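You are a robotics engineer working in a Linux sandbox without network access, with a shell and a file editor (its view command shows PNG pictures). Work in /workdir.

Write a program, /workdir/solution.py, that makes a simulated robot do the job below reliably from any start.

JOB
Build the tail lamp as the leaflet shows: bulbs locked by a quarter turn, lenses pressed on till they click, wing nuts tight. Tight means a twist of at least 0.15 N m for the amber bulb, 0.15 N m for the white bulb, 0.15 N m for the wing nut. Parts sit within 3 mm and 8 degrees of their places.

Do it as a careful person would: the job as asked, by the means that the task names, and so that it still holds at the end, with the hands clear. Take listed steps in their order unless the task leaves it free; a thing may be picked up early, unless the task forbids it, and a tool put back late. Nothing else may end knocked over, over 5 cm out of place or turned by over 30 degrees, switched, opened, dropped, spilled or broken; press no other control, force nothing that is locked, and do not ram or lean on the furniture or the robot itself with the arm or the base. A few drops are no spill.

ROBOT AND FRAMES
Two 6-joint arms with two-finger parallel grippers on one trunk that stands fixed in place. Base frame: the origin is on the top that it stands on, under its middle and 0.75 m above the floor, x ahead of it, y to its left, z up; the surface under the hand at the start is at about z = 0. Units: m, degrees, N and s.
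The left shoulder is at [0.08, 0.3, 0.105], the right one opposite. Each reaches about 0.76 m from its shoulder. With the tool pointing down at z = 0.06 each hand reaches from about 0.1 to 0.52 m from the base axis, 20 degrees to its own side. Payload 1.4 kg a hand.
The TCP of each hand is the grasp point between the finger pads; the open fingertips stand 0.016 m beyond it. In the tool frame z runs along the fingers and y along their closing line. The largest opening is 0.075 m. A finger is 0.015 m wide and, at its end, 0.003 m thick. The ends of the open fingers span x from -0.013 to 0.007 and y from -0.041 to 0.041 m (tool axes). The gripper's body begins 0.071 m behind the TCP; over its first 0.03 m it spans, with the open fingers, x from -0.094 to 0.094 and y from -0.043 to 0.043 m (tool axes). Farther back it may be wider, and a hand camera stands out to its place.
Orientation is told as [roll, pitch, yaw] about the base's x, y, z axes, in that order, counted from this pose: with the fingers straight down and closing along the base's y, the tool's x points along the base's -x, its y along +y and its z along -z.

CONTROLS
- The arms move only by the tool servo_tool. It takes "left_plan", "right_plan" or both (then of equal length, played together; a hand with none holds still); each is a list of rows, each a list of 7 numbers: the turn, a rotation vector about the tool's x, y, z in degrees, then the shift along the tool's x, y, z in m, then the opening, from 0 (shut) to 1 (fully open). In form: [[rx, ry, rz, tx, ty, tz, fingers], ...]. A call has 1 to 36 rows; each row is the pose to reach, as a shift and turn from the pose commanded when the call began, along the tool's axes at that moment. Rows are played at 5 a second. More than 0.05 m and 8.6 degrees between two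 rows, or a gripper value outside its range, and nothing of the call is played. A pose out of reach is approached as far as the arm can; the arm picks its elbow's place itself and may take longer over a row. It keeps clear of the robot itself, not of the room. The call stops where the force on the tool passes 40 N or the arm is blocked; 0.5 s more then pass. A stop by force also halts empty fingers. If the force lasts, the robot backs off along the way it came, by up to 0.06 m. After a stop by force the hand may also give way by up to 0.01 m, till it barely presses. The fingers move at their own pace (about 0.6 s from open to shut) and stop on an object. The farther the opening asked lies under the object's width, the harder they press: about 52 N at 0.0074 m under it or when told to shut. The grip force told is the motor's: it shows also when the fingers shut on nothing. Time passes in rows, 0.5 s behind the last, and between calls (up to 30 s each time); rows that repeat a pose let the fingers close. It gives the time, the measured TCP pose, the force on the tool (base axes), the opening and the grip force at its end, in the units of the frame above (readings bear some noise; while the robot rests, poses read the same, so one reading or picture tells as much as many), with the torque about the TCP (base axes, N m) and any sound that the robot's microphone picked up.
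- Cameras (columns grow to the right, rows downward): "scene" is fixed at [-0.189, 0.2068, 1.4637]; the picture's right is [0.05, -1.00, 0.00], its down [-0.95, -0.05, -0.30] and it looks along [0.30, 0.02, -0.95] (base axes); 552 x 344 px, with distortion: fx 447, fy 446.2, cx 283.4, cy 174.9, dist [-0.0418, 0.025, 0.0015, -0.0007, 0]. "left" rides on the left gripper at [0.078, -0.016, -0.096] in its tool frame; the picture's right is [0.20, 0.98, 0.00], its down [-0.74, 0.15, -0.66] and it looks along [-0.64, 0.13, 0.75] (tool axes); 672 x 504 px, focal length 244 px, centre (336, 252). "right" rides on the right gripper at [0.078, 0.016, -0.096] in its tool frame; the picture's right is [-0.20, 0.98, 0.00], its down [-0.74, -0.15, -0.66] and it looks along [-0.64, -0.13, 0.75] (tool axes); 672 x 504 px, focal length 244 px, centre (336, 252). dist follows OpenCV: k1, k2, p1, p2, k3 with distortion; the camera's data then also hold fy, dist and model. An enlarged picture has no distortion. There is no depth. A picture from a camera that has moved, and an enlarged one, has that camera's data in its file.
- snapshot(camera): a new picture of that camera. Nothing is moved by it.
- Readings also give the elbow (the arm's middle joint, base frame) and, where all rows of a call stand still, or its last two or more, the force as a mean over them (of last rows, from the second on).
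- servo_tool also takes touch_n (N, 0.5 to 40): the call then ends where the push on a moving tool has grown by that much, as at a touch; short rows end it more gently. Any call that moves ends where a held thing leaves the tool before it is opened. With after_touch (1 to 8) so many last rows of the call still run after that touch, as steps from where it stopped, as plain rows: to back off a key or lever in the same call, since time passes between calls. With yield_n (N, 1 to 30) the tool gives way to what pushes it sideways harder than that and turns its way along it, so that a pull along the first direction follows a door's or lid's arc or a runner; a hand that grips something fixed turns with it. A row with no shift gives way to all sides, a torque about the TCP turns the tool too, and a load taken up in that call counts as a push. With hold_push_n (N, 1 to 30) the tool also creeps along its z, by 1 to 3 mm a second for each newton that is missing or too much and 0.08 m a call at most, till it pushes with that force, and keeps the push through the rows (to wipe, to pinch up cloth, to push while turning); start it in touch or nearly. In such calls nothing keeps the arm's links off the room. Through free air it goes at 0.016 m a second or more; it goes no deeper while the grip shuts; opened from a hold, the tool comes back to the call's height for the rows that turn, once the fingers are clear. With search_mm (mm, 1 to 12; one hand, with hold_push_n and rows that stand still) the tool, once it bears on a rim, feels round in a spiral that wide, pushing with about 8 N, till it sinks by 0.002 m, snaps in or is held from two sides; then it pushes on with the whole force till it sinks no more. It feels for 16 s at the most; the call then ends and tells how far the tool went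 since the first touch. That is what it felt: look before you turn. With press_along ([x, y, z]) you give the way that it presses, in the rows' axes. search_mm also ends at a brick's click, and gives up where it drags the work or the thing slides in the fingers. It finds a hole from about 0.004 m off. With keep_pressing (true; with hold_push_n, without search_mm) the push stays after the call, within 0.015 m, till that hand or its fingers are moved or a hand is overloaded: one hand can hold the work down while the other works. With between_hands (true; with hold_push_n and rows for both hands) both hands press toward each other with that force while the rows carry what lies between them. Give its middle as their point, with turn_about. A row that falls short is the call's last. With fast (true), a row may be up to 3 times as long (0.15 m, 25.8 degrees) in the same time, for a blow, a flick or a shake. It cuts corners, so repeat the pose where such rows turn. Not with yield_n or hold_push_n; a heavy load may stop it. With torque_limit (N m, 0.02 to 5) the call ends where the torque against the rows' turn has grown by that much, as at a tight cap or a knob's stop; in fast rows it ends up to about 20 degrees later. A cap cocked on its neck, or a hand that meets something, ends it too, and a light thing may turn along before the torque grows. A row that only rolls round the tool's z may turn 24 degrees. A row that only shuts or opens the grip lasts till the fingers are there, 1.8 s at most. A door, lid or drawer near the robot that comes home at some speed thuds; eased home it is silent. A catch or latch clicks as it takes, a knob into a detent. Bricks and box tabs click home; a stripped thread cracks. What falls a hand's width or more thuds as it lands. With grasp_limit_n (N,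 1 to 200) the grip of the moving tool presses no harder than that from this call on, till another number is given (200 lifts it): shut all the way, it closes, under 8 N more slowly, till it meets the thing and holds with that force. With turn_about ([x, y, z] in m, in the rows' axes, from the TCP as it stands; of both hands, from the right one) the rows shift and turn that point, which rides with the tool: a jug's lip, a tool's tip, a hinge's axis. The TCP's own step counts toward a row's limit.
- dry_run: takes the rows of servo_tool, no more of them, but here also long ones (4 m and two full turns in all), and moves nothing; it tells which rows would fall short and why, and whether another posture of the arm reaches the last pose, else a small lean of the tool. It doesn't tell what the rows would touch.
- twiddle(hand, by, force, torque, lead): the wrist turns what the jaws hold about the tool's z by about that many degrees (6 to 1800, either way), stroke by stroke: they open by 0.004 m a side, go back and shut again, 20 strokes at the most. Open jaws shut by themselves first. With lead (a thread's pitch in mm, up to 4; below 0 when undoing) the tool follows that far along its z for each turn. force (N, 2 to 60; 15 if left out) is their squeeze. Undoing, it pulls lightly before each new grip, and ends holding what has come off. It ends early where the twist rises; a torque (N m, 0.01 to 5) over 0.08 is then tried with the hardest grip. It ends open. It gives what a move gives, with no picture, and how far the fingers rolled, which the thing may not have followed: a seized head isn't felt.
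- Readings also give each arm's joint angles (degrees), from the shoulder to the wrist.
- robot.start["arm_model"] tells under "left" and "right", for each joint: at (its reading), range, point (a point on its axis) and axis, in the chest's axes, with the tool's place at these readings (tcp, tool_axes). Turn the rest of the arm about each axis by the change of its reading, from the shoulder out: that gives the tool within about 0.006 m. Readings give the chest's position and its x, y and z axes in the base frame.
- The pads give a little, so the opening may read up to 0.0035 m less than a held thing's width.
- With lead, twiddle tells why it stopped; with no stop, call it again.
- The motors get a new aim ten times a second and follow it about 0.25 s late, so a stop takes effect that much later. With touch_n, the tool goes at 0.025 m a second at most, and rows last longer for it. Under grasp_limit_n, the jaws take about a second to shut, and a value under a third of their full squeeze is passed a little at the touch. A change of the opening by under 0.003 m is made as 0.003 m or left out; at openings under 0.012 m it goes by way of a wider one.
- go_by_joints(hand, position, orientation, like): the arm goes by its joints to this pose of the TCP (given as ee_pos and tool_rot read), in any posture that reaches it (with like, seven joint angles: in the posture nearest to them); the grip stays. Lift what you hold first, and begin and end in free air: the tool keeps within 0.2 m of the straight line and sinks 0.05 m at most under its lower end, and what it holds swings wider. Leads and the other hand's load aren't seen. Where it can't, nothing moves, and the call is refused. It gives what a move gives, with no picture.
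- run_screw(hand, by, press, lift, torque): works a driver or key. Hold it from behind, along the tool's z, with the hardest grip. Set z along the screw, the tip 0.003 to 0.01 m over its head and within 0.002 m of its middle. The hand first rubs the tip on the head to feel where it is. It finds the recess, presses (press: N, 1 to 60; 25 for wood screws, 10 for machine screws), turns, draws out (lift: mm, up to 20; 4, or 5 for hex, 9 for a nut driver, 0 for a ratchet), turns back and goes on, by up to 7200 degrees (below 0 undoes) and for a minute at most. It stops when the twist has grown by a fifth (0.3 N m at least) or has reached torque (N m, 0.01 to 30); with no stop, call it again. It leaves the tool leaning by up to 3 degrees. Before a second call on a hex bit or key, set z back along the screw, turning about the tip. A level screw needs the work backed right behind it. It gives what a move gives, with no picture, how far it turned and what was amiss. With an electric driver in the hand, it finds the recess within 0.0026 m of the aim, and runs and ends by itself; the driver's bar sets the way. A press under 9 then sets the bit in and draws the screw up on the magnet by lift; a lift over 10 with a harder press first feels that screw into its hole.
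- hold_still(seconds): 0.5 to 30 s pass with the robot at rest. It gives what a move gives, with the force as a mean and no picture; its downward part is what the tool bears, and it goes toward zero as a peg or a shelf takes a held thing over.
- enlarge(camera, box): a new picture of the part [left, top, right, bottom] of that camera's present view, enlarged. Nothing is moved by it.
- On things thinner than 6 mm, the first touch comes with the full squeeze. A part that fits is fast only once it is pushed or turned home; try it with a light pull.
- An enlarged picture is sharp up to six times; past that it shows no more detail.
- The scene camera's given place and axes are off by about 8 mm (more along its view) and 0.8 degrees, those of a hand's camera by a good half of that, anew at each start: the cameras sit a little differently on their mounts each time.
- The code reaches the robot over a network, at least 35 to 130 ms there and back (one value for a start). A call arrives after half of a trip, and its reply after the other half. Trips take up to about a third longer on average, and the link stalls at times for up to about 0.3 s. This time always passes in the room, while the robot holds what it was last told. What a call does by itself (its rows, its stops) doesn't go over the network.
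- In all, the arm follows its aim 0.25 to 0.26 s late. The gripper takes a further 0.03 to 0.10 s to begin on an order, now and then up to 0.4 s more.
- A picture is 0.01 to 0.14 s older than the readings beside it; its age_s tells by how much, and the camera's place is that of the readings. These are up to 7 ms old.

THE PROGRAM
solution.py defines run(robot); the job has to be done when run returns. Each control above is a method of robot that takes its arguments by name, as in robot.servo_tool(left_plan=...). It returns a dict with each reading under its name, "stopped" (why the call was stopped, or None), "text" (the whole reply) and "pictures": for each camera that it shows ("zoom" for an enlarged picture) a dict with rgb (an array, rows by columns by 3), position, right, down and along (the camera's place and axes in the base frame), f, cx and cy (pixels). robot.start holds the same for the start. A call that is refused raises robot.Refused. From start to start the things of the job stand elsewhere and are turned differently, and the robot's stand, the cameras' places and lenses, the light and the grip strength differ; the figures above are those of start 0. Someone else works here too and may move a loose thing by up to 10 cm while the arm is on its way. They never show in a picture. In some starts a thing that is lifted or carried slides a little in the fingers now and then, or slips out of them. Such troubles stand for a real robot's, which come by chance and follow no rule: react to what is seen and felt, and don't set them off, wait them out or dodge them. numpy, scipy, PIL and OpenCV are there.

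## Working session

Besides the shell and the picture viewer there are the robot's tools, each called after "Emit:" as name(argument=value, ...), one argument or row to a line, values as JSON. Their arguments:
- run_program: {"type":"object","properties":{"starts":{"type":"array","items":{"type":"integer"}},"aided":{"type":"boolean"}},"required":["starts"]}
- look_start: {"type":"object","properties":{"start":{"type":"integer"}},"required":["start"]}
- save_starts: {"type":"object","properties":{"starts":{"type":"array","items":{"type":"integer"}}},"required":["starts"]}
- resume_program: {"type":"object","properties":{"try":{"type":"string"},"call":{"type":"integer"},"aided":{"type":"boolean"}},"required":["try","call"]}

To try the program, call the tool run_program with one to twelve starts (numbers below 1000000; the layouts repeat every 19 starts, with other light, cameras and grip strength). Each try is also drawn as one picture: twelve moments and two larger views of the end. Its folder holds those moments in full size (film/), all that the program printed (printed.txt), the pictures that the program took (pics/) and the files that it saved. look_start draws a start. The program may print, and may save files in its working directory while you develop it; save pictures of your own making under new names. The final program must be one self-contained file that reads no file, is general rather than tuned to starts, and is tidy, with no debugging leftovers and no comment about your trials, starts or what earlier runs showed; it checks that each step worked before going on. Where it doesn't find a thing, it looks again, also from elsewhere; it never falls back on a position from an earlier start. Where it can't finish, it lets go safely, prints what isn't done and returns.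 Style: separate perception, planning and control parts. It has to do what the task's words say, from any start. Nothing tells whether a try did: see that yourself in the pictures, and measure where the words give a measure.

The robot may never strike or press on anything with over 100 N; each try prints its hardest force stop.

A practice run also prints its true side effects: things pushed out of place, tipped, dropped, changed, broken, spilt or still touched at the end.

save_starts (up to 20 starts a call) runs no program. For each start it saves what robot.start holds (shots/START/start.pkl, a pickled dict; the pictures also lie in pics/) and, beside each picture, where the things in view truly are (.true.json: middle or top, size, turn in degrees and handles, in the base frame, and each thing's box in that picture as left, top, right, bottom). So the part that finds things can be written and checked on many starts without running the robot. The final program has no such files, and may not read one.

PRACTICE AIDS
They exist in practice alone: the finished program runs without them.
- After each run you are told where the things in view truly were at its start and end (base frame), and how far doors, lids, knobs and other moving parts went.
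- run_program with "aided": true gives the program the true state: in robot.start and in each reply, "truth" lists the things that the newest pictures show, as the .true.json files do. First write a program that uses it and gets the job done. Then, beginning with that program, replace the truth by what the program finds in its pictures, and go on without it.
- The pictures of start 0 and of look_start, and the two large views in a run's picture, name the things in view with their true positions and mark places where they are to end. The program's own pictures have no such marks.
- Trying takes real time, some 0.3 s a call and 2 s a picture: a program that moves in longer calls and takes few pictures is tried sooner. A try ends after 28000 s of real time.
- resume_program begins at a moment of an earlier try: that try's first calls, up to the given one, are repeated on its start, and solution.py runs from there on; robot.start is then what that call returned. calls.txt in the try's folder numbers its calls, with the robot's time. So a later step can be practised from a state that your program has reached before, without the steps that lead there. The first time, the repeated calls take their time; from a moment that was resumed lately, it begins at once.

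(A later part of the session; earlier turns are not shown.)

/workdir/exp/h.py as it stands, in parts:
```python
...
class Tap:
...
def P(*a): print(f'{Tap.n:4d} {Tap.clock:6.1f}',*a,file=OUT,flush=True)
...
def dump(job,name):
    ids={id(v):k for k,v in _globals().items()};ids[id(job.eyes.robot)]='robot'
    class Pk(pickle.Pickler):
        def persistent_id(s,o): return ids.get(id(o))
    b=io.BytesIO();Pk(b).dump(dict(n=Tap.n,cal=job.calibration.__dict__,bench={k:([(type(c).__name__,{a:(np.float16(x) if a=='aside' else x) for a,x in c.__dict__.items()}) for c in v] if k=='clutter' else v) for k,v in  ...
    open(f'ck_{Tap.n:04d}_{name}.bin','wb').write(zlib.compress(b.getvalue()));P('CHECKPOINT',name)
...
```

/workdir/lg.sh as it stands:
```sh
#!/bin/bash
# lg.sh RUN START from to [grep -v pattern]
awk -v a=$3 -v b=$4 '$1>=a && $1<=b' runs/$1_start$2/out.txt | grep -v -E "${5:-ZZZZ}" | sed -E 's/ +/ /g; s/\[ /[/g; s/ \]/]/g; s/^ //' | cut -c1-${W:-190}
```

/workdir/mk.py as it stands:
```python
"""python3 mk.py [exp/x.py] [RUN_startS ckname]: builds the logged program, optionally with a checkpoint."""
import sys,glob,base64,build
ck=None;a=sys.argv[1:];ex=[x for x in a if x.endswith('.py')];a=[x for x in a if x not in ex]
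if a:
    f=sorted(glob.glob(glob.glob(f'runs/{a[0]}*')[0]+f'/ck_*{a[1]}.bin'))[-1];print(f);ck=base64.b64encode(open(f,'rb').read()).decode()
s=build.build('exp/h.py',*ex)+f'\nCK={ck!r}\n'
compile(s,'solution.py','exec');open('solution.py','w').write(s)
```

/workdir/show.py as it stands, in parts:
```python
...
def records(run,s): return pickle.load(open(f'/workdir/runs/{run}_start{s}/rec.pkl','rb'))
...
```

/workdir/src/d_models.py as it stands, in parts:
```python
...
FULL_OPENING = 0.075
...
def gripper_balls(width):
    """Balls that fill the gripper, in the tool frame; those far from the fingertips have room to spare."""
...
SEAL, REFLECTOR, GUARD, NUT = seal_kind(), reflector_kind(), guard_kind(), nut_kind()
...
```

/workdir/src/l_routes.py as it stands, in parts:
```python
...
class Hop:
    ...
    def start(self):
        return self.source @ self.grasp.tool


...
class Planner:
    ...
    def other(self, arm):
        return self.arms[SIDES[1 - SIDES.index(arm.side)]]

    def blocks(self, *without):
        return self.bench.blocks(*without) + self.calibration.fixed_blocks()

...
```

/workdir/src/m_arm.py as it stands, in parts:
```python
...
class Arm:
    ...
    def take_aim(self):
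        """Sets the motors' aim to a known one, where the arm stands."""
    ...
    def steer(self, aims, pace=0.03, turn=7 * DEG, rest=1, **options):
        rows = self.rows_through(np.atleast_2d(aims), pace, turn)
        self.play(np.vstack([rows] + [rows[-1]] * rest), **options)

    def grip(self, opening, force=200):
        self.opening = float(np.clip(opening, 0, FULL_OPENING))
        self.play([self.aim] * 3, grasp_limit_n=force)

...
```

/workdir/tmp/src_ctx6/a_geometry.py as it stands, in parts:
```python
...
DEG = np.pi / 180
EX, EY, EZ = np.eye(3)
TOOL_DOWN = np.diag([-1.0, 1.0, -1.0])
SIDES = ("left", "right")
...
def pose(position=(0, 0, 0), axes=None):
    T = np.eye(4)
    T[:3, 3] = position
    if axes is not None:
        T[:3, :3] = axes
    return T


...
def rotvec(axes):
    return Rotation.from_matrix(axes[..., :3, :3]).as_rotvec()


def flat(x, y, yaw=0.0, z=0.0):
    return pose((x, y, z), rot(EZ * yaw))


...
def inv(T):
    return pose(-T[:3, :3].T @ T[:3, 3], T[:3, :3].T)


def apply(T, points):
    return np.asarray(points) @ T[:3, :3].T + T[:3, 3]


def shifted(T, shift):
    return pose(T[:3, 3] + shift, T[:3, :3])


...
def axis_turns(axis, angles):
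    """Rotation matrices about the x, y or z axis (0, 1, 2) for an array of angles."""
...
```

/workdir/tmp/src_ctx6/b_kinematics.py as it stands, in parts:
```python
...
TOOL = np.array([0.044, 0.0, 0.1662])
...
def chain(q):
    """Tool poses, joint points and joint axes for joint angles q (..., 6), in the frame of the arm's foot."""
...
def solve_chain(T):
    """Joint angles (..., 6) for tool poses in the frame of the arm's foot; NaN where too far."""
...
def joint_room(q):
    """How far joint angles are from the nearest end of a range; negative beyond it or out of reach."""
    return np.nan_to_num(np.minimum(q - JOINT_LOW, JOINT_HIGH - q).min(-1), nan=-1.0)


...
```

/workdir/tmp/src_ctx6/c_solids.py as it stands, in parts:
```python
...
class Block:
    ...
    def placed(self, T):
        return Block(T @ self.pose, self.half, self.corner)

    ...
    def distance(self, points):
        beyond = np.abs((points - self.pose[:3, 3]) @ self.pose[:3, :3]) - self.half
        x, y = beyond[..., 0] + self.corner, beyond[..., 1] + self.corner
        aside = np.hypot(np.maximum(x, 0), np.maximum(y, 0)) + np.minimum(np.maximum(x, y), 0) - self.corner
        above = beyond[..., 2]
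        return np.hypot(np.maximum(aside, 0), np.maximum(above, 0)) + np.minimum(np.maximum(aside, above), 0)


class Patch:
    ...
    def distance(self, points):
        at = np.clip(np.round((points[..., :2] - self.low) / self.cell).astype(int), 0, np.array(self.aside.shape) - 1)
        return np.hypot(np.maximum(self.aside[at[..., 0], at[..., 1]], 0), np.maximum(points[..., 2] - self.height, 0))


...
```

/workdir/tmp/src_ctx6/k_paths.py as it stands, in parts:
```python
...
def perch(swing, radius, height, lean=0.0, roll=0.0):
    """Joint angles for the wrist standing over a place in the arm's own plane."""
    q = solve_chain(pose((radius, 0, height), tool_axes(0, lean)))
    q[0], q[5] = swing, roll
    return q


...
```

View /workdir/tmp/a.png

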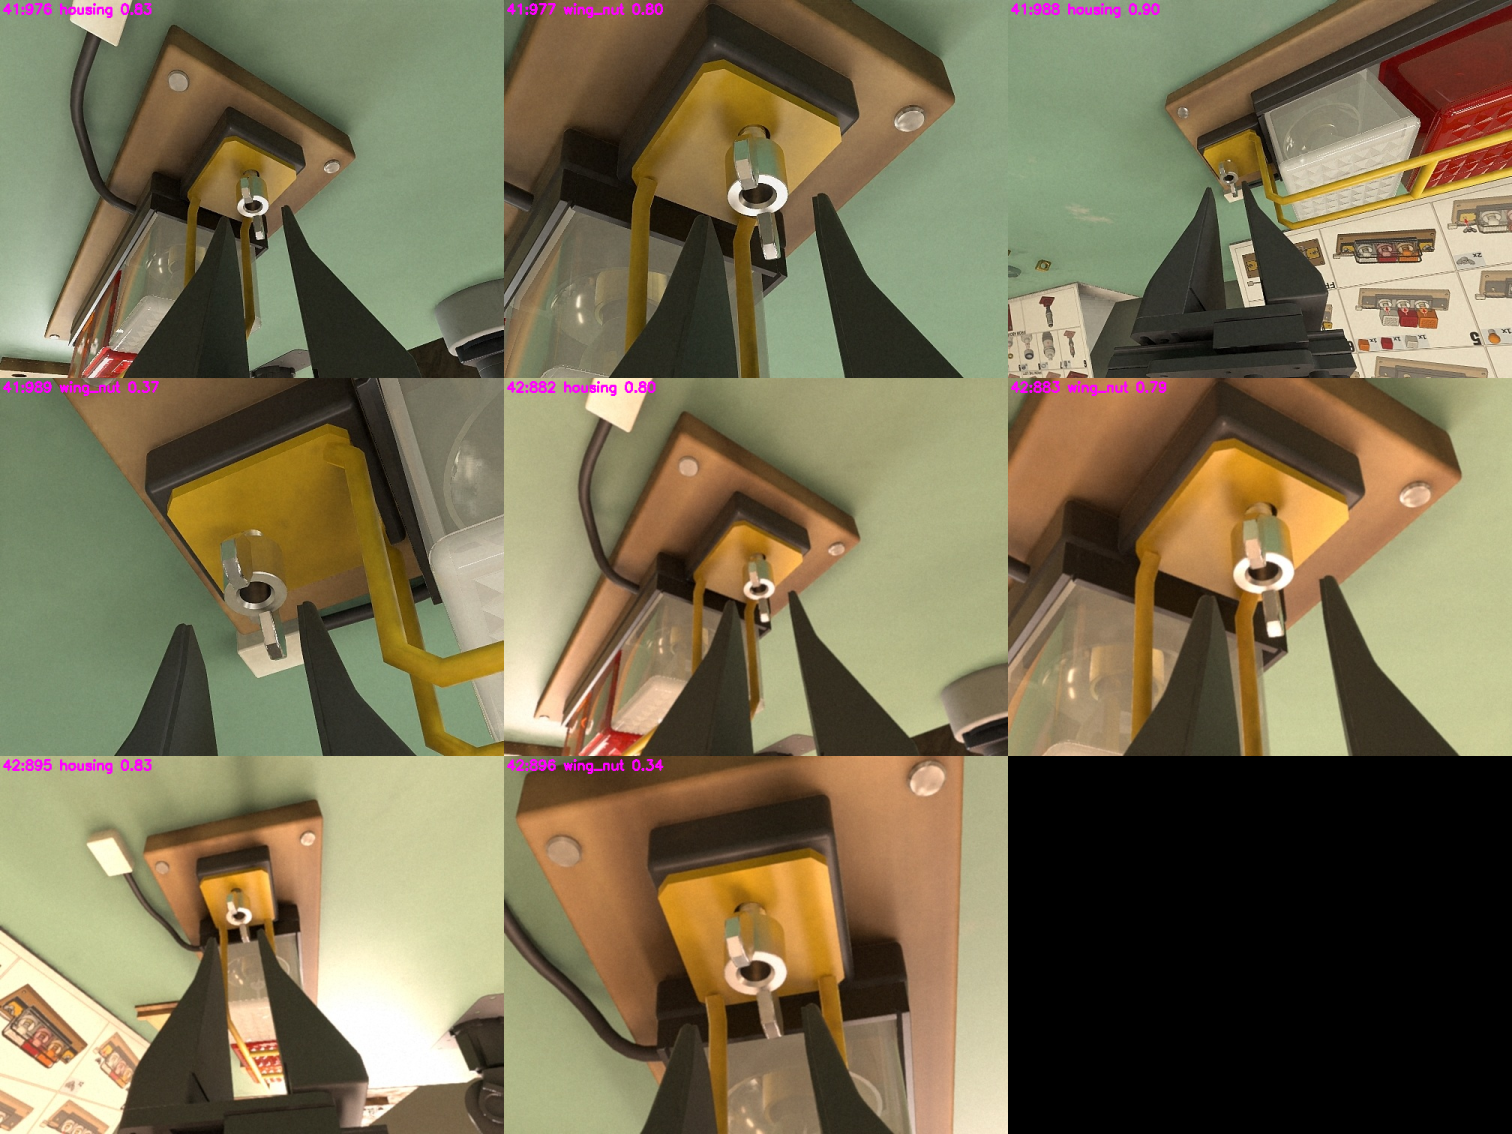

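```bash
cd /workdir; cat > t40.py <<'EOF'
from show import *
def tool_of(r):
    T,_=r['grip'][2];return r['cam']@T
def desc(T):
    z=T[:3,2];x=T[:3,0];y=T[:3,1];yaw=np.degrees(np.arctan2(-y[0],y[1]));lean=np.degrees(np.arcsin(-x[2]));return f'tcp {np.round(T[:3,3]*1e3,1)} yaw {yaw:.0f} lean {lean:.0f} bank {np.degrees(np.arcsin(y[2])):.1f}'
if __name__=='__main__':
  for s,lo,hi in((41,740,892),(41,975,990),(42,880,896),(38,840,870),(49,968,1000)):
    print(s)
    for r in records('031',s):
        if lo<=r['n']<=hi and r['name']=='housing':
            T=tool_of(r);b=gripper_balls(.013);low=shifted(T,-EZ*.017)
            c=apply(low,b[:,:3]);g=min((p.placed(flat(0,0,0,.032)).distance(c)-b[:,3]).min() for p in GUARD.blocks[2:])
            print(r['n'],desc(T),'gap',round(g*1e3,1))
EOF
python3 t40.py; ./lg.sh 031 38 838 870 'fit'; ./lg.sh 031 49 965 1000 'fit'
```

```text
41
745 tcp [ -1.2 125.   78.7] yaw 62 lean 12 bank 0.4 gap 5.3
748 tcp [ -2.5 122.3  74.8] yaw 42 lean 16 bank 0.3 gap 1.3
760 tcp [ -2.2 122.7  78. ] yaw 58 lean 12 bank -0.5 gap 3.5
772 tcp [ -1.7 124.6  74.3] yaw 67 lean 12 bank 0.1 gap 3.8
784 tcp [ -1.  119.8  76.2] yaw 76 lean 12 bank 0.0 gap 2.1
787 tcp [ -1.2 123.   76.3] yaw 61 lean 12 bank 0.0 gap 2.2
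799 tcp [  2.  124.   75.3] yaw 69 lean 12 bank 0.1 gap 3.7
811 tcp [ -2.5 122.2  76.2] yaw 78 lean 12 bank 0.1 gap 4.5
824 tcp [ -0.7 122.5  74. ] yaw 87 lean 12 bank -0.1 gap 6.3
837 tcp [ -0.4 123.2  72.5] yaw 96 lean 8 bank 0.1 gap 8.1
849 tcp [ -0.1 126.4  73.3] yaw 104 lean -4 bank 0.2 gap 15.8
852 tcp [ -0.2 121.5  73.9] yaw 89 lean 12 bank 0.1 gap 5.5
864 tcp [ -0.9 125.6  72.1] yaw 98 lean 4 bank -0.0 gap 12.4
877 tcp [ -1.9 129.3  72.6] yaw 106 lean -8 bank 0.1 gap 16.7
880 tcp [  1.6 123.1  75.3] yaw 79 lean 12 bank -0.3 gap 5.4
891 tcp [ -4.7 127.2  73.5] yaw 11 lean 12 bank -0.0 gap 2.4
41
976 tcp [   2.1 -128.5   74.4] yaw 136 lean 16 bank 0.6 gap -1.3
988 tcp [  -7.5 -124.4   81.4] yaw -13 lean 15 bank -0.0 gap 2.8
42
882 tcp [   1.8 -128.2   75.6] yaw 136 lean 16 bank 0.7 gap -0.4
895 tcp [   0.7 -131.2   83.2] yaw 89 lean 15 bank -2.0 gap 5.2
38
842 tcp [  -4.3 -129.1   76.9] yaw 39 lean 16 bank 0.1 gap 1.4
857 tcp [  -6.8 -128.6   76.1] yaw 44 lean 15 bank 0.7 gap 1.8
868 tcp [  -7.  -126.6   75.7] yaw 33 lean 16 bank 0.5 gap 0.1
49
968 tcp [   4.2 -128.    77.2] yaw 144 lean 16 bank 0.4 gap 1.3
987 tcp [   1.9 -120.    74.3] yaw -5 lean 4 bank 0.6 gap -1.8
1000 tcp [  -4.1 -117.   135.3] yaw -14 lean 1 bank 1.5 gap 17.2
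839 1220.9 stroke wing nut[0 -126 50] wing nut y-0.126 3.142 -> (left False)
843 1229.3 measure_heading left wing nut[0 -126 50] -> -0.1366
845 1232.2 settle . -> True
846 1233.7 close_on left wing nut[0 -126 50] . 30 -> None
846 1233.7 ST close_on l tcp [-2.8 -127.4 61.2] w 12.0 slack [0.3 0.3 0.3 -0.3 0.2 -0.3] F [0.1 -0.4 2.6] T [0.04 0.03 -0.02]
847 1235.1 << servo_tool stopped in row 4 (left hand): the torque grew by the amount asked; the commanded pose is now the measured one
851 1241.9 resists left wing nut[0 -126 50] -> False
851 1241.9 ST resists l tcp [-4.7 -126.5 61.5] w 12.0 slack [0.7 -1.4 1.3 -1.8 -0.9 2.4] F [4. -3.9 2.3] T [0.05 0.04 0.11]
854 1245.8 stroke wing nut[0 -126 50] wing nut y-0.126 3.142 -> (left False)
858 1249.2 measure_heading left wing nut[0 -126 50] -> 0
860 1252.1 settle . -> True
861 1253.8 close_on left wing nut[0 -126 50] . 30 -> None
861 1253.8 ST close_on l tcp [-2.9 -128.8 60.5] w 12.2 slack [-0.1 -0.5 0.2 0. 0.1 -0.3] F [1.9 -0.3 -0.4] T [0. -0.02 -0.04]
862 1255.3 << servo_tool stopped in row 5 (left hand): the torque grew by the amount asked; the commanded pose is now the measured one
864 1258.5 resists left wing nut[0 -126 50] -> True
864 1258.5 ST resists l tcp [-4.5 -128.1 60.5] w 12.2 slack [1.1 -1.6 1.6 -2.7 -1.6 6.] F [0.8 -4.3 2.4] T [0.4 -0.61 0.5]
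867 1262.8 stroke wing nut[0 -126 50] wing nut y-0.126 3.142 -> (left True)
869 1262.8 inspect left wing nut[0 -126 44] -> [-8.93 3.89 1.44 0.14 2.73 3.75]
869 1262.8 !! install the wing nut does not sit in its place
869 1262.8 !! perform the wing nut does not sit in its place
869 1262.8 >> recover
965 1472.8 stroke wing nut[0 -126 49] wing nut y-0.126 3.142 -> (right False)
969 1481.2 measure_heading right wing nut[0 -126 49] -> -0.01983
972 1486.3 settle . -> True
973 1488.0 close_on right wing nut[0 -126 49] . 30 -> None
973 1488.0 ST close_on r tcp [3.8 -129.3 60.4] w 12.0 slack [1.7 0.4 -0.7 0.8 1.8 1.] F [-1.7 -2.6 -0.1] T [0.07 -0.1 0.05]
975 1496.9 << servo_tool stopped in row 9 (right hand): the torque grew by the amount asked; the commanded pose is now the measured one
979 1504.3 resists right wing nut[0 -126 49] -> False
979 1504.3 ST resists r tcp [-6.9 -121.8 60.9] w 11.7 slack [-0.3 1.9 -2.7 3.1 -0.6 3.8] F [-4.6 -5.4 0.5] T [0.03 0.06 0.05]
982 1508.4 stroke wing nut[0 -126 49] wing nut y-0.126 3.142 -> (right False)
988 1519.8 measure_heading left wing nut[0 -126 49] -> -0.2327
991 1525.3 settle . -> False
993 1529.0 !! close_on the fingers did not close well on the wing nut
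993 1529.0 !! stroke the fingers did not close well on the wing nut
993 1529.0 !! install the fingers did not close well on the wing nut
993 1529.0 !! perform the fingers did not close well on the wing nut
993 1529.0 >> recover
996 1533.1 back_off left -> None
996 1533.1 ST back_off l tcp [-0.7 -132.4 101.] w 20.3 slack [-0.1 1.1 -0.8 0.8 -0. -0.1] F [-7. 6.6 -3.] T [-0.07 -0.01 0.06]
996 1533.1 next_move -> HOP wing nut[0 -126 49] right g2 final=True cost 1.7 to [0. 0. -45. 0. -126. 43.] q [33. 38. 75. 78. 12. 50.]
996 1533.1 >> examine HOP wing nut[0 -126 49] right g2 final=True cost 1.7 to [0. 0. -45. 0. -126. 43.] q [33. 38. 75. 78. 12. 50.]
1000 1543.3 review . . -> ()
```

```bash
cd /workdir; ./lg.sh 031 45 190 209 'ZZ' | tail -22; echo; ./lg.sh 031 45 255 277 'fit (bulb|seal|refl)' | tail -22;
```

```text
192 269.2 fit reflector 628 0.88 [-0.01 0.09 0. -0. -0.06 0.25]
192 269.2 next_move -> HOP reflector[118 343 7] left g0 final=True cost 0.3 to [0. 0. -45. 0. -62. 34.] q [19. 41. 75. 66. 0. 3.]
192 269.2 >> perform HOP reflector[118 343 7] left g0 final=True cost 0.3 to [0. 0. -45. 0. -62. 34.] q [19. 41. 75. 66. 0. 3.] reflector y-0.062
195 274.1 fit reflector 601 0.85 [0.03 -0.15 0. 0.66 -0.05 0.89]
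197 277.5 settle . -> True
197 277.5 come_down left reflector[118 343 7] . 0.062 -> None
197 277.5 ST come_down l tcp [118. 342. 22.6] w 61.7 slack [0.1 0.1 0.2 -0. -0. -0.3] F [-1.8 -0.8 0.2] T [-0.02 -0.05 0.03]
198 279.5 close_on left reflector[118 343 7] . 30 -> None
198 279.5 ST close_on l tcp [117.8 342.9 22.8] w 44.7 slack [-0.1 0.1 0.3 -0. 0.1 -0.3] F [-1.5 -0.8 0.6] T [0.06 -0.01 -0.02]
199 281.4 >> install left reflector y-0.062 -0.7854
202 286.8 fit housing 474 0.99 [-0.08 -0. -0.1 -0.02 -0.48 -0.52]
203 286.8 fit reflector 583 0.84 [0.07 -0.46 0.08 -0.53 0.3 -0.99]
203 286.8 fit reflector 582 0.87 [-0. -0.55 -0.06 -0.27 0.13 -1.39]
206 290.2 fit housing 496 0.97 [-0.02 0.01 -0.06 -0.53 -0.53 -0.04]
207 290.2 fit reflector 584 0.84 [0.02 -0.52 0.06 -0.62 0.36 -0.91]
207 290.2 fit reflector 582 0.89 [-0.08 -0.64 -0.02 -0.38 0.2 -1.31]
208 290.2 << REFUSED servo_tool row 1 steps farther than a row can; nothing moved
208 290.2 !! settle row 1 steps farther than a row can; nothing moved
208 290.2 !! line_up row 1 steps farther than a row can; nothing moved
208 290.2 !! install row 1 steps farther than a row can; nothing moved
208 290.2 !! perform row 1 steps farther than a row can; nothing moved
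208 290.2 >> recover

258 358.9 settle . -> False
258 358.9 come_down left amber bulb[-149 150 11] . 0.042 -> None
258 358.9 ST come_down l tcp [-158.2 144.5 31.8] w 41.7 slack [-1.1 2.5 2.6 -5.2 1.1 -0.9] F [1. 1.5 0.5] T [0.09 0.07 -0.07]
259 361.1 close_on left amber bulb[-149 150 11] . 25 -> None
259 361.1 ST close_on l tcp [-158.5 144.3 31.1] w 23.9 slack [-1. 2.2 2.6 -5. 1. -0.6] F [1.4 2.6 2.5] T [0.02 0.1 -0.07]
260 363.2 >> install left amber bulb y0.062 -0.5236
263 366.3 fit housing 490 0.89 [0.43 0.03 -0.39 0.04 -1.14 1.33]
264 366.3 fit amber_bulb 113 0.78 [0.01 -0.28 -1.11 0.92 0.51 -0.1]
264 366.3 fit amber_bulb 116 0.86 [3.46 -2.8 -1.95 1.13 0.9 1.37]
275 389.6 fit housing 293 0.86 [-0.37 0.01 0.65 -0.29 0.06 -0.78]
276 389.6 fit amber_bulb 190 0.65 [2.46 -2.46 -0.87 0.21 1.17 -0.51]
276 389.6 fit amber_bulb 194 0.84 [6.63 0.18 0.01 0.04 1.42 -0.54]
276 389.6 !! settle the arm is far from where it should be
276 389.6 !! line_up the arm is far from where it should be
276 389.6 !! install the arm is far from where it should be
276 389.6 !! perform the arm is far from where it should be
276 389.6 >> recover
```

```bash
cd /workdir; ./lg.sh 031 44 470 501 'fit (bulb|seal|refl)' | tail -16; echo; ./lg.sh 031 39 425 464 'fit (bulb|seal|refl)' | tail -30; echo; ./lg.sh 031 40 250 275 'fit (bulb|seal|refl)' | tail -30;
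```

```text
490 651.6 ST push l tcp [-3.8 6.7 89.9] w 24.1 slack [0. 2.1 1.2 -1.6 -1.7 0.1] F [-0.7 6.2 1.] T [-0.09 -0.06 -0.06] load [-1.6 -3.7 150.4 4.4 4.3 46.6]
491 652.8 push left 6 . 0.4 -> None
491 652.8 ST push l tcp [-4.1 7. 88.9] w 24.1 slack [0. 3.1 1.1 -0.8 -3. 0.] F [-0.5 5.1 4.1] T [-0.12 0. -0.04] load [-1.5 -4.2 150.4 4.2 4.9 45.7]
492 654.1 push left 10 . 0.4 -> None
492 654.1 ST push l tcp [-3.9 7.2 88.3] w 24.1 slack [-0.1 4. 1.9 -1.3 -5.2 0.1] F [-1.9 3.6 7.6] T [-0.1 -0.03 0.03] load [-1.7 -4.9 150.5 4.6 5.4 45.1]
492 654.1 goes_in left white bulb y0.0 -> False
492 654.1 ST goes_in l tcp [-3.9 7.2 88.3] w 24.1 slack [-0.1 4. 1.9 -1.3 -5.2 0.1] F [-1.9 3.6 7.6] T [-0.1 -0.03 0.03] load [-1.7 -4.9 150.5 4.6 5.4 45.1]
496 659.4 fit housing 666 0.96 [-0.01 0.04 -0.08 -0.62 0.34 -0.06]
497 659.4 fit white_bulb 86 0.91 [-0.21 0.06 0. -1.28 0.43 0.05]
497 659.4 fit white_bulb 88 0.92 [0.98 1.67 -0.08 -1.59 0.7 0.35]
500 661.6 << REFUSED servo_tool row 1 steps farther than a row can; nothing moved
500 661.6 !! settle row 1 steps farther than a row can; nothing moved
500 661.6 !! line_up row 1 steps farther than a row can; nothing moved
500 661.6 !! install row 1 steps farther than a row can; nothing moved
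500 661.6 !! perform row 1 steps farther than a row can; nothing moved
500 661.6 >> recover

435 614.5 ST shove r tcp [-159.8 -282.1 51.] w 0.0 slack [0.1 -0.7 -1.4 1.3 -0.6 -0.6] F [1.2 2.1 -3.1] T [-0.03 -0.07 -0.1]
435 614.5 perform -> False
435 614.5 next_move -> HOP amber lens[-137 -243 25] right g1 final=True cost 0.6 to [0. 0. 90. 0. 62. 40.] q [14. -34. 146. 59. 12. -51.]
435 614.5 >> examine HOP amber lens[-137 -243 25] right g1 final=True cost 0.6 to [0. 0. 90. 0. 62. 40.] q [14. -34. 146. 59. 12. -51.]
438 622.7 fit housing 118 0.83 [-0.16 -0.09 0.08 -0.71 -0.6 0.03]
438 622.7 fit amber_lens 117 0.89 [0. 0. 6.68 -11.22 5.84 0.]
438 622.7 fit white_lens 104 0.78 [0. 0. -0.15 0.69 -1.29 0.]
438 622.7 fit wing_nut 24 0.83 [0. 0. -2.43 0.35 1.06 0.]
438 622.7 review . . -> ()
439 622.7 fit amber_lens 324 1.0 [-0.17 -0.13 0.06 -0.3 -1.27 0.72]
439 622.7 next_move -> HOP amber lens[-148 -239 25] right g1 final=True cost 1.1 to [0. 0. 90. 0. 62. 40.] q [17. -36. 147. 61. 12. -54.]
439 622.7 >> perform HOP amber lens[-148 -239 25] right g1 final=True cost 1.1 to [0. 0. 90. 0. 62. 40.] q [17. -36. 147. 61. 12. -54.] amber lens y0.062
442 628.1 fit amber_lens 349 0.76 [0.04 -0.02 0.26 -0.3 1.22 -0.]
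446 636.1 settle . -> False
446 636.1 come_down right amber lens[-149 -238 25] . 0.075 -> None
446 636.1 ST come_down r tcp [-148.3 -240.9 65.3] w 74.7 slack [1.2 -0.9 6.3 -6.3 -0.9 2.3] F [1.2 1.4 3.4] T [0.02 0.09 -0.08]
447 638.1 close_on right amber lens[-149 -238 25] . 45 -> None
447 638.1 ST close_on r tcp [-147.6 -242. 65.5] w 53.1 slack [1.2 -0.8 6.3 -6.2 -0.5 2.2] F [1.7 0.9 4.1] T [-0.04 0.03 -0.02]
448 640.5 >> install right amber lens y0.062 1.571
450 643.5 fit housing 209 0.96 [-0.03 0.06 -0.21 1.46 -0.28 0.79]
451 643.5 fit amber_lens 308 0.77 [-0.14 -0.38 0.14 -0.32 -0.08 -0.2]
451 643.5 fit amber_lens 309 0.75 [1.39 -0.07 0.24 -0.5 -0.27 -0.34]
456 653.5 fit housing 226 0.99 [-0.01 0.17 0.03 0.09 0.02 -0.43]
457 653.5 fit amber_lens 306 0.83 [-0.43 -0.27 0.24 -0.31 0.02 -0.18]
457 653.5 fit amber_lens 307 0.84 [-0.7 -0.25 0.25 -0.29 0.08 -0.19]
463 672.8 !! settle the arm is far from where it should be
463 672.8 !! line_up the arm is far from where it should be
463 672.8 !! install the arm is far from where it should be
463 672.8 !! perform the arm is far from where it should be
463 672.8 >> recover

259 392.8 fit housing 0 0.0 [0. 0. 0. 0. 0. 0.]
259 392.8 fit amber_bulb 30 1.0 [0. 0. 0.88 1.73 -0.34 0.]
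259 392.8 review . . -> ()
260 392.8 fit amber_bulb 150 0.8 [-0.01 -0.03 -0.1 0.13 -0.24 -0.93]
260 392.8 next_move -> HOP amber bulb[-155 128 11] left g7 final=True cost 2.1 to [0. 0. -45. 0. 62. 38.] q [-103. -24. 163. 32. 34. 105.]
260 392.8 >> perform HOP amber bulb[-155 128 11] left g7 final=True cost 2.1 to [0. 0. -45. 0. 62. 38.] q [-103. -24. 163. 32. 34. 105.] amber bulb y0.062
263 397.6 fit amber_bulb 148 0.81 [0.01 -0.02 0.48 1.73 0.83 -0.66]
264 401.2 !! settle the arm is far from where it should be
264 401.2 !! come_down the arm is far from where it should be
264 401.2 !! perform the arm is far from where it should be
264 401.2 >> recover
265 403.4 back_off left -> None
265 403.4 ST back_off l tcp [-165.7 140.1 82.2] w 41.9 slack [-6. -1.4 10.9 -12. 6.5 -2.] F [-0.2 3.6 -3.] T [-0.1 -0.07 0.08]
265 403.4 next_move -> HOP amber bulb[-153 129 11] left g9 final=True cost 2.2 to [0. 0. -45. 0. 62. 38.] q [-95. -26. 159. 37. 25. 112.]
265 403.4 >> examine HOP amber bulb[-153 129 11] left g9 final=True cost 2.2 to [0. 0. -45. 0. 62. 38.] q [-95. -26. 159. 37. 25. 112.]
267 407.3 fit housing 50 1.0 [-0.04 -0.03 0.59 0.24 0.03 -0.]
267 407.3 fit amber_bulb 29 0.97 [0. 0. -1.09 -2.29 1.11 0.]
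267 407.3 review . . -> ()
268 407.3 fit amber_bulb 147 0.93 [-0.17 -0.42 1.26 -1.18 -0.24 -2.67]
268 407.3 next_move -> HOP amber bulb[-157 130 11] left g9 final=True cost 2.0 to [0. 0. -45. 0. 62. 38.] q [-97. -26. 160. 37. 26. 110.]
268 407.3 >> perform HOP amber bulb[-157 130 11] left g9 final=True cost 2.0 to [0. 0. -45. 0. 62. 38.] q [-97. -26. 160. 37. 26. 110.] amber bulb y0.062
272 414.4 fit amber_bulb 150 0.79 [-0. -0.04 -0.21 2.23 -0.68 -0.74]
274 421.7 !! settle the arm is far from where it should be
274 421.7 !! come_down the arm is far from where it should be
274 421.7 !! perform the arm is far from where it should be
274 421.7 >> recover
275 424.1 back_off left -> None
275 424.1 ST back_off l tcp [-187.1 124.9 96.2] w 41.9 slack [-8.8 -8.7 17.6 -16.1 12.8 1.8] F [-1.6 2.4 -3.4] T [-0.08 -0.09 -0.07]
275 424.1 next_move -> HOP amber bulb[-155 129 11] left g8 final=True cost 2.7 to [-0. -0. -150. 0. 62. 38.] q [-78. -28. 153. 31. 27. -47.]
275 424.1 >> examine HOP amber bulb[-155 129 11] left g8 final=True cost 2.7 to [-0. -0. -150. 0. 62. 38.] q [-78. -28. 153. 31. 27. -47.]
```

```bash
cd /workdir; ./lg.sh 031 46 236 247 'fit (bulb|seal|refl)' | tail -9; echo; ./lg.sh 031 47 462 478 'fit (bulb|seal|refl)' | tail -9; echo; ./lg.sh 031 48 485 503 'fit (bulb|seal|refl)' | tail -9; echo;  ./lg.sh 031 45 300 312 'fit (bulb|seal|refl)' | tail -9;echo;  ./lg.sh 031 42 802 816 'fit (bulb|seal|refl)' | tail -9; echo; ./lg.sh 031 44 440 490 'fit (bulb|seal|refl|hous)|sink' | tail -22
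```

```text
246 365.2 !! close_on the fingers did not close well on the amber bulb
246 365.2 !! perform the fingers did not close well on the amber bulb
246 365.2 >> recover
247 366.7 back_off left -> None
247 366.7 ST back_off l tcp [-171.5 213.2 40.5] w 35.0 slack [-0.3 -2.7 4.3 0.3 -0.9 3.2] F [-2.8 2.5 -1.2] T [-0.08 0. -0.06]
247 366.7 next_move -> HOP amber bulb[-207 258 11] left g35 final=False cost 11.8 to [0. 80. 0. -226. 98. 7.] q [-49. -14. 144. 66. -12. 54.]
247 366.7 >> examine HOP amber bulb[-207 258 11] left g35 final=False cost 11.8 to [0. 80. 0. -226. 98. 7.] q [-49. -14. 144. 66. -12. 54.]
247 366.7 next_move -> HOP amber bulb[-207 258 11] left g35 final=False cost 11.8 to [0. 80. 0. -226. 98. 7.] q [-49. -14. 144. 66. -12. 55.]
247 366.7 >> perform HOP amber bulb[-207 258 11] left g35 final=False cost 11.8 to [0. 80. 0. -226. 98. 7.] q [-49. -14. 144. 66. -12. 55.] amber bulb y0.062

475 673.6 come_down left amber lens[-264 -123 25] . 0.075 -> None
475 673.6 ST come_down l tcp [-267.7 -120. 78.2] w 74.8 slack [2.4 3.2 7.9 -10. 0.7 2.7] F [-1.5 -0.5 2.6] T [0.02 0.07 0.07]
477 678.4 !! close_on the fingers did not close well on the amber lens
477 678.4 !! perform the fingers did not close well on the amber lens
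477 678.4 >> recover
478 680.1 back_off left -> None
478 680.1 ST back_off l tcp [-273.6 -118.1 108.9] w 74.5 slack [2.2 0.3 7. -7.6 0. 1.7] F [3.5 -0.2 -3.6] T [-0.08 0. -0.05]
478 680.1 next_move -> HOP amber lens[-264 -123 25] left g1 final=True cost 0.6 to [0. 0. 0. 0. 62. 40.] q [-91. -28. 143. 63. 14. -84.]
478 680.1 >> examine HOP amber lens[-264 -123 25] left g1 final=True cost 0.6 to [0. 0. 0. 0. 62. 40.] q [-91. -28. 143. 63. 14. -84.]

500 726.4 come_down right amber lens[-200 -300 25] . 0.075 -> None
500 726.4 ST come_down r tcp [-198. -297.5 74.5] w 74.9 slack [-2.7 -0.2 8.6 -9.8 -1.6 -3.9] F [2. -2.1 2.6] T [0.09 -0.02 -0.02]
502 731.2 !! close_on the fingers did not close well on the amber lens
502 731.2 !! perform the fingers did not close well on the amber lens
502 731.2 >> recover
503 733.0 back_off right -> None
503 733.0 ST back_off r tcp [-192.5 -295.3 102.9] w 74.9 slack [-2.7 -1. 6.9 -7. -0.1 -2.9] F [-5.1 0.9 -4.5] T [-0.08 -0.01 0.04]
503 733.0 next_move -> HOP amber lens[-200 -300 25] right g1 final=True cost 2.2 to [0. 0. 0. 0. 62. 40.] q [-56. -29. 144. 63. -16. 79.]
503 733.0 >> examine HOP amber lens[-200 -300 25] right g1 final=True cost 2.2 to [0. 0. 0. 0. 62. 40.] q [-56. -29. 144. 63. -16. 79.]

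302 436.2 next_move -> HOP amber bulb[-37 186 11] left g37 final=False cost 9.3 to [81. 47. -97. -123. 78. 7.] q [1. 1. 130. 51. -0. -49.]
302 436.2 >> perform HOP amber bulb[-37 186 11] left g37 final=False cost 9.3 to [81. 47. -97. -123. 78. 7.] q [1. 1. 130. 51. -0. -49.] amber bulb y0.062
305 444.1 fit amber_bulb 154 0.72 [0.01 0.02 0.26 0.27 0.74 -1.04]
309 458.3 settle . -> False
309 458.3 come_down left amber bulb[-37 187 11] . 0.056 -> None
309 458.3 ST come_down l tcp [-13.1 186.2 39.1] w 56.0 slack [-0.2 2. 5.2 -1.3 -2.2 -2.] F [0.5 0. 1.5] T [0.1 0.08 -0.03]
311 463.6 !! close_on the fingers did not close well on the amber bulb
311 463.6 !! perform the fingers did not close well on the amber bulb
311 463.6 >> recover

806 1187.4 next_move -> HOP wing nut[-177 -233 7] left g16 final=False cost 15.0 to [0. -127. 127. -210. -66. 6.] q [-77. 42. 71. 57. -17. 57.]
806 1187.4 >> perform HOP wing nut[-177 -233 7] left g16 final=False cost 15.0 to [0. -127. 127. -210. -66. 6.] q [-77. 42. 71. 57. -17. 57.] wing nut y-0.126
809 1191.5 fit wing_nut 138 0.76 [-0.16 -0.06 -0.17 0.38 -0.18 0.02]
813 1196.2 settle . -> False
813 1196.2 come_down left wing nut[-177 -233 7] . 0.046 -> None
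813 1196.2 ST come_down l tcp [-176. -233.4 21.] w 45.8 slack [-0.4 0.2 0.2 0.3 0.1 0.2] F [-0.3 0.7 0.5] T [-0.04 0.02 -0.01]
815 1199.9 !! close_on the fingers did not close well on the wing nut
815 1199.9 !! perform the fingers did not close well on the wing nut
815 1199.9 >> recover

445 603.0 ST line_up l tcp [-5.2 5.6 94.8] w 24.1 slack [-0.3 0.2 0.2 -0.6 -0.3 0.1] F [-0.1 0.7 -2.2] T [-0.08 -0.08 0.03] load [1. -1.6 152.3 1.8 2.7 51.2]
447 606.5 push left 3 . 0.4 -> None
447 606.5 ST push l tcp [-3.6 7.9 89.9] w 24.1 slack [-0. 2.3 0.8 -1.1 -1.6 -0.] F [-1.5 5.8 2.2] T [-0.08 -0.09 -0.01] load [-0.4 -4.9 152.2 4.5 6.6 46.5]
448 607.7 push left 6 . 0.4 -> None
448 607.7 ST push l tcp [-3.5 8.3 89.4] w 24.1 slack [-0. 3.3 0.9 -0.8 -2.9 0.] F [-0.2 3.2 4.] T [-0.1 -0.01 0.04] load [-0.3 -5.2 152.3 4.6 7.2 46.]
449 609.1 push left 10 . 0.4 -> None
449 609.1 ST push l tcp [-3.7 8.7 88.4] w 24.1 slack [0. 3.9 1.7 -1.6 -5.2 0.1] F [-1.6 3. 7.7] T [-0.11 -0.02 -0.03] load [-0.7 -5.9 152.2 4.7 8. 45.]
449 609.1 goes_in left white bulb y0.0 -> False
449 609.1 ST goes_in l tcp [-3.7 8.7 88.4] w 24.1 slack [0. 3.9 1.7 -1.6 -5.2 0.1] F [-1.6 3. 7.7] T [-0.11 -0.02 -0.03] load [-0.7 -5.9 152.2 4.7 8. 45.]
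454 614.6 fit white_bulb 74 0.91 [-0.43 0.19 0.07 -1.12 0.39 -0.01]
454 614.6 fit white_bulb 94 0.94 [3.21 7.79 0.44 -2.34 0.98 0.24]
464 625.0 settle . . -> False
466 625.0 fit white_bulb 99 0.93 [-0.39 0.16 -0.15 -1.21 0.4 0.07]
466 625.0 fit white_bulb 100 0.93 [0.73 1.82 -0.07 -1.52 0.64 0.38]
476 636.6 settle . . -> False
478 636.6 fit white_bulb 73 0.84 [-0.15 -0.03 0.25 -1.27 0.37 0.05]
478 636.6 fit white_bulb 75 0.91 [0.95 2.07 0.34 -1.66 0.62 0.46]
488 647.9 settle . . -> False
488 647.9 line_up left white bulb y0.0 . -> None
488 647.9 ST line_up l tcp [-4.5 4.7 93.2] w 24.1 slack [-0.4 -0.1 0.5 -0.8 0. 0.1] F [-1. 2.1 -3.1] T [-0.04 -0.04 0.] load [-0. -0.2 150.5 2.4 0.6 49.9]
490 651.6 push left 3 . 0.4 -> None
490 651.6 ST push l tcp [-3.8 6.7 89.9] w 24.1 slack [0. 2.1 1.2 -1.6 -1.7 0.1] F [-0.7 6.2 1.] T [-0.09 -0.06 -0.06] load [-1.6 -3.7 150.4 4.4 4.3 46.6]
```

```bash
cd /workdir; cat > exp/d1.py <<'EOF'
def rows_to(arm,qs):
    steps=inv(chain(arm.aim)[0])@chain(np.array(qs))[0]
    return np.c_[rotvec(steps)/DEG,steps[:,:3,3],np.full(len(qs),arm.opening/FULL_OPENING)].tolist()
def experiment(job):
    R=job.eyes.robot.r
    arm=job.arms['right'];arm.take_aim()
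    arm.steer([perch(0,.2,.14)])
    for q in ([17,-36,147,61,12,-54],[-56,-29,144,63,-16,79],[-49,-14,144,66,-12,55],[1,1,130,51,0,-49],[-103,-24,163,32,34,105]):
        q=np.array(q)*DEG;t=time.time()
        r=R.dry_run(right_plan=rows_to(arm,np.linspace(arm.aim,q,13)[1:]));P(q/DEG,time.time()-t,{k:v for k,v in r.items() if k!='pictures'})
    q=np.array([17,-36,147,61,12,-54])*DEG
    for qq in np.linspace(arm.aim,q,7)[1:]:
        arm.steer([qq]);P(np.round(qq/DEG,1),np.round(arm.slack/DEG,1),Tap.last['stopped'])
    P(Tap.last['text'])
    for qq in np.linspace(arm.aim,perch(0,.2,.14),4)[1:]:
        arm.steer([qq]);P(np.round(qq/DEG,1),np.round(arm.slack/DEG,1),Tap.last['stopped'])
    P(Tap.last['text'])
    job.withdraw=lambda:None
EOF
python3 mk.py exp/d1.py
```

```text
(no output)
```

Emit:
run_program(
  starts=[39],
)

```text
start 39: the program ran to its end; ended at 15 s after 16 calls; force stops 0; side effects: none; picture: runs/032_start39/film.png
truly, at the start (base frame, m): lens seal middle [0.455, 0.095, 0.014], turned -90.0 degrees; reflector middle [0.107, -0.056, 0.007], turned -63.0 degrees; reflector middle [0.322, 0.381, 0.007], turned -118.0 degrees; reflector middle [0.207, 0.032, 0.007], turned 110.0 degrees; wire guard middle [0.421, -0.21, 0.032], turned -101.0 degrees; white bulb middle [0.221, 0.199, 0.011], turned -161.0 degrees; white bulb middle [0.494, 0.259, 0.011], turned 89.0 degrees; amber lens middle [0.162, -0.299, 0.026], turned 66.0 degrees; red lens middle [0.433, -0.43, 0.026], turned 43.0 degrees; white lens middle [0.314, -0.313, 0.026], turned 123.0 degrees; wing nut middle [0.219, -0.086, 0.007], turned -176.0 degrees; wing nut middle [0.067, -0.141, 0.007], turned -7.0 degrees; slider block middle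 [0.42, -0.545, 0.009], turned -90.0 degrees; slider block middle [0.36, -0.545, 0.009], turned -90.0 degrees; tail lamp leaflet middle [0.599, -0.089, 0.133], turned -90.0 degrees; boot band middle [0.4, -0.645, 0.005], turned -90.0 degrees
truly, at the end (base frame, m): lens seal middle [0.455, 0.095, 0.014], turned -90.0 degrees; reflector middle [0.107, -0.056, 0.007], turned -63.0 degrees; reflector middle [0.322, 0.381, 0.007], turned -118.0 degrees; reflector middle [0.207, 0.032, 0.007], turned 110.0 degrees; wire guard middle [0.421, -0.21, 0.032], turned -101.0 degrees; white bulb middle [0.221, 0.199, 0.011], turned -161.0 degrees; white bulb middle [0.494, 0.259, 0.011], turned 89.0 degrees; amber lens middle [0.162, -0.299, 0.026], turned 66.0 degrees; red lens middle [0.433, -0.43, 0.026], turned 43.0 degrees; white lens middle [0.314, -0.313, 0.026], turned 123.0 degrees; wing nut middle [0.219, -0.086, 0.007], turned -176.0 degrees; wing nut middle [0.067, -0.141, 0.007], turned -7.0 degrees; cross pin middle [0.281, -0.545, 0.015], turned -90.0 degrees; slider block middle [0.36, -0.545, 0.009], turned -90.0 degrees; slider block middle [0.42, -0.545, 0.009], turned -90.0 degrees; rubber boot middle [0.28, -0.65, 0.025], turned -90.0 degrees
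```

```bash
cd /workdir; cut -c1-1100 runs/032_start39/out.txt
```

```text
   2    2.7 [ 17. -36. 147.  61.  12. -54.] 0.09056258201599121 {'stopped': None, 'text': "right hand would fall short: row 12 (row 12: the arm would meet the robot's body; short by 0.008 m and 4.0 degrees; no clear posture reaches the last pose from here; it does with the tool turned by [-14.0, 5.0, 0.0] degrees about the base axes)", 'right hand would fall short': "row 12 (row 12: the arm would meet the robot's body; short by 0.008 m and 4.0 degrees; no clear posture reaches the last pose from here; it does with the tool turned by [-14.0, 5.0, 0.0] degrees about the base axes)"}
   2    2.7 [-56. -29. 144.  63. -16.  79.] 0.09128808975219727 {'stopped': None, 'text': 'every row is in reach', 'every row is in reach': ''}
   2    2.7 [-49. -14. 144.  66. -12.  55.] 0.11297059059143066 {'stopped': None, 'text': "right hand would fall short: row 10, 11, 12 (row 10: the arm would meet the robot's body; short by 0.003 m and 2.0 degrees; no clear posture reaches the last pose from here)", 'right hand would fall short': "row 10, 11, 12 (row 10: the arm would meet the robot's body; short by 0.003 m and 2.0 degrees; no clear posture reaches the last pose from here)"}
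   2    2.7 [  1.   1. 130.  51.   0. -49.] 0.08088994026184082 {'stopped': None, 'text': 'every row is in reach', 'every row is in reach': ''}
   2    2.7 [-103.  -24.  163.   32.   34.  105.] 0.15278029441833496 {'stopped': None, 'text': 'right hand would fall short: row 11, 12 (row 11: joint 6 at its end (1 is at the shoulder); short by 0.007 m and 90.0 degrees; no clear posture reaches the last pose from here; it does with the tool turned by [7.0, -27.0, 12.0] degrees about the base axes)', 'right hand would fall short': 'row 11, 12 (row 11: joint 6 at its end (1 is at the shoulder); short by 0.007 m and 90.0 degrees; no clear posture reaches the last pose from here; it does with the tool turned by [7.0, -27.0, 12.0] degrees about the base axes)'}
   3    4.3 [  2.8 -11.1 113.6  76.1   2.   -9. ] [ 0.7 -0.7  0.9 -0.7  0.8 -0.9] None
   4    5.4 [  5.7 -16.  120.3  73.1   4.  -18. ] [ 0.7 -1.   1.2 -1.2  0.8 -1. ] None
   5    6.6 [  8.5 -21.  127.   70.1   6.  -27. ] [ 0.8 -0.8  1.  -0.9  1.  -1.1] None
   6    7.7 [ 11.3 -26.  133.7  67.    8.  -36. ] [ 0.8 -0.4  0.7 -0.8  0.8 -1.1] None
   7    8.9 [ 14.2 -31.  140.3  64.   10.  -45. ] [ 0.5 -0.5  1.  -1.1  1.  -1.3] None
   8    9.9 [ 17. -36. 147.  61.  12. -54.] [ 1.6 -2.2  3.  -1.8  1.7 -4.5] None
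   8    9.9 clock: 9.9
left_ee_pos: [0.3985, 0.2934, 0.1132]
left_tool_rot: [-0.8, 0.4, 0.5]
left_ft_force: [0.4, 0.9, 0.0]
left_torque: [0.05, 0.0, -0.02]
left_width: 0.075
left_grasp_force: 0.0
left_joint angles: [0.6, 25.1, 0.0, 76.6, 78.7, 89.2, 1.1]
left_elbow: [0.192, 0.2992, 0.3441]
right_ee_pos: [0.1816, -0.2686, 0.0511]
right_tool_rot: [1.3, -12.6, 65.9]
right_ft_force: [2.4, -0.6, 2.6]
right_torque: [-0.07, 0.07, -0.1]
right_width: 0.075
right_grasp_force: 0.1
right_joint angles: [15.9, -33.9, 0.0, 144.0, 62.8, 79.6, -49.6]
right_elbow: [-0.062, -0.3352, 0.324]
right hand out of reach, approached as far as the arm can: row 2 (row 2: the arm would meet the robot's body; short by 0.007 m and 4.0 degrees)
right joints allow a turn about the tool's z of: [10.0, 0.0]
chest position: [-0.0, 0.0, 0.1051]
chest axes: [[1.0, 0.0, 0.0], [0.0, 1.0, 0.0], [0.0, 0.0, 1.0]]
   9   11.6 [ 11.3 -26.  133.7  67.    8.  -36. ] [ 1.  -1.   0.9 -0.6  0.1 -1.6] None
  10   13.4 [  5.7 -16.  120.3  73.1   4.  -18. ] [ 1.3 -1.   1.  -0.9 -0.2 -1.3] None
  11   15.2 [  0.   -6.1 107.   79.1  -0.    0. ] [ 1.6 -0.6  0.9 -1.2 -0.  -1.1] None
  11   15.2 clock: 15.2
left_ee_pos: [0.3985, 0.2934, 0.1132]
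left_tool_rot: [-0.8, 0.4, 0.5]
left_ft_force: [-0.2, -0.1, -0.7]
left_torque: [-0.04, 0.01, 0.05]
left_width: 0.075
left_grasp_force: 0.1
left_joint angles: [0.6, 25.1, 0.0, 76.6, 78.7, 89.2, 1.1]
left_elbow: [0.192, 0.2992, 0.3441]
right_ee_pos: [0.2592, -0.3031, 0.1425]
right_tool_rot: [0.0, 0.8, -2.2]
right_ft_force: [-5.9, 1.3, -3.1]
right_torque: [0.06, -0.1, 0.05]
right_width: 0.075
right_grasp_force: 0.2
right_joint angles: [-1.2, -5.5, 0.0, 106.1, 80.2, 90.0, 1.0]
right_elbow: [0.055, -0.3001, 0.368]
right joints allow a turn about the tool's z of: [120.0, -130.0]
chest position: [-0.0, 0.0, 0.1051]
chest axes: [[1.0, 0.0, 0.0], [0.0, 1.0, 0.0], [0.0, 0.0, 1.0]]
  11   15.2 END real 9 cpu 0 {'go_by_joints': [1.0, 0.0, 1.0], 'servo_tool': [10.0, 8.0, 14.0]}
```

```bash
cd /workdir; cat > exp/d2.py <<'EOF'
def experiment(job):
    R=job.eyes.robot.r;rng=np.random.default_rng(int(abs(R.start['left_ee_pos'][0])*1e6+abs(R.start['right_ee_pos'][1])*1e4));out=[]
    for side in SIDES:
        arm=job.arms[side];other=job.planner.other(arm);ow=1 if side=='left' else -1
        arm.take_aim();other.take_aim()
        other.steer([perch(-ow*70*DEG,.17,.16)]);arm.steer([perch(0,.3,.12)])
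        for op in (0.075,0.03):
          arm.grip(op);n=0
          while n<450:
            q1=rng.uniform(-135,135)*DEG;pitch=rng.uniform(-55,55)*DEG;q5=rng.uniform(-50,50)*DEG;q6=rng.uniform(-115,115)*DEG;h=rng.uniform(.012,.09) if rng.random()<.7 else rng.uniform(.09,.24)
            if np.cos(pitch)*np.cos(q5)<.5: continue
            Rm=axis_turns(1,pitch)@axis_turns(0,q5)@TOOL_DOWN@axis_turns(2,q6);dz=(Rm@TOOL)[2]
            qs=solve_chain(np.array([pose(np.array([r,0,h-dz])+Rm@TOOL,Rm) for r in np.arange(.33,.01,-.006)]));qs[:,0]=q1
            ok=joint_room(qs)>1*DEG
            if ok.sum()<8: continue
            a=ok.argmax();b=a+(np.r_[ok[a:],False].argmin());qs=qs[a:b]
            if len(qs)>30: qs=qs[np.round(np.linspace(0,len(qs)-1,30)).astype(int)]
            qs=np.vstack([np.linspace(arm.aim,qs[0],8)[1:-1],qs]);steps=inv(chain(arm.aim)[0])@chain(qs)[0]
            try: r=R.dry_run(**{side+'_plan':np.c_[rotvec(steps)/DEG,steps[:,:3,3],np.full(len(qs),op/FULL_OPENING)].tolist()})
            except R.Refused as e: P('ref',str(e)[:100]);n+=1;continue
            out.append((side,op,qs.astype(np.float32),r['text']));n+=1
    pickle.dump(out,open('dry.pkl','wb'));job.withdraw=lambda:None
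EOF
python3 mk.py exp/d2.py
```

```text
(no output)
```

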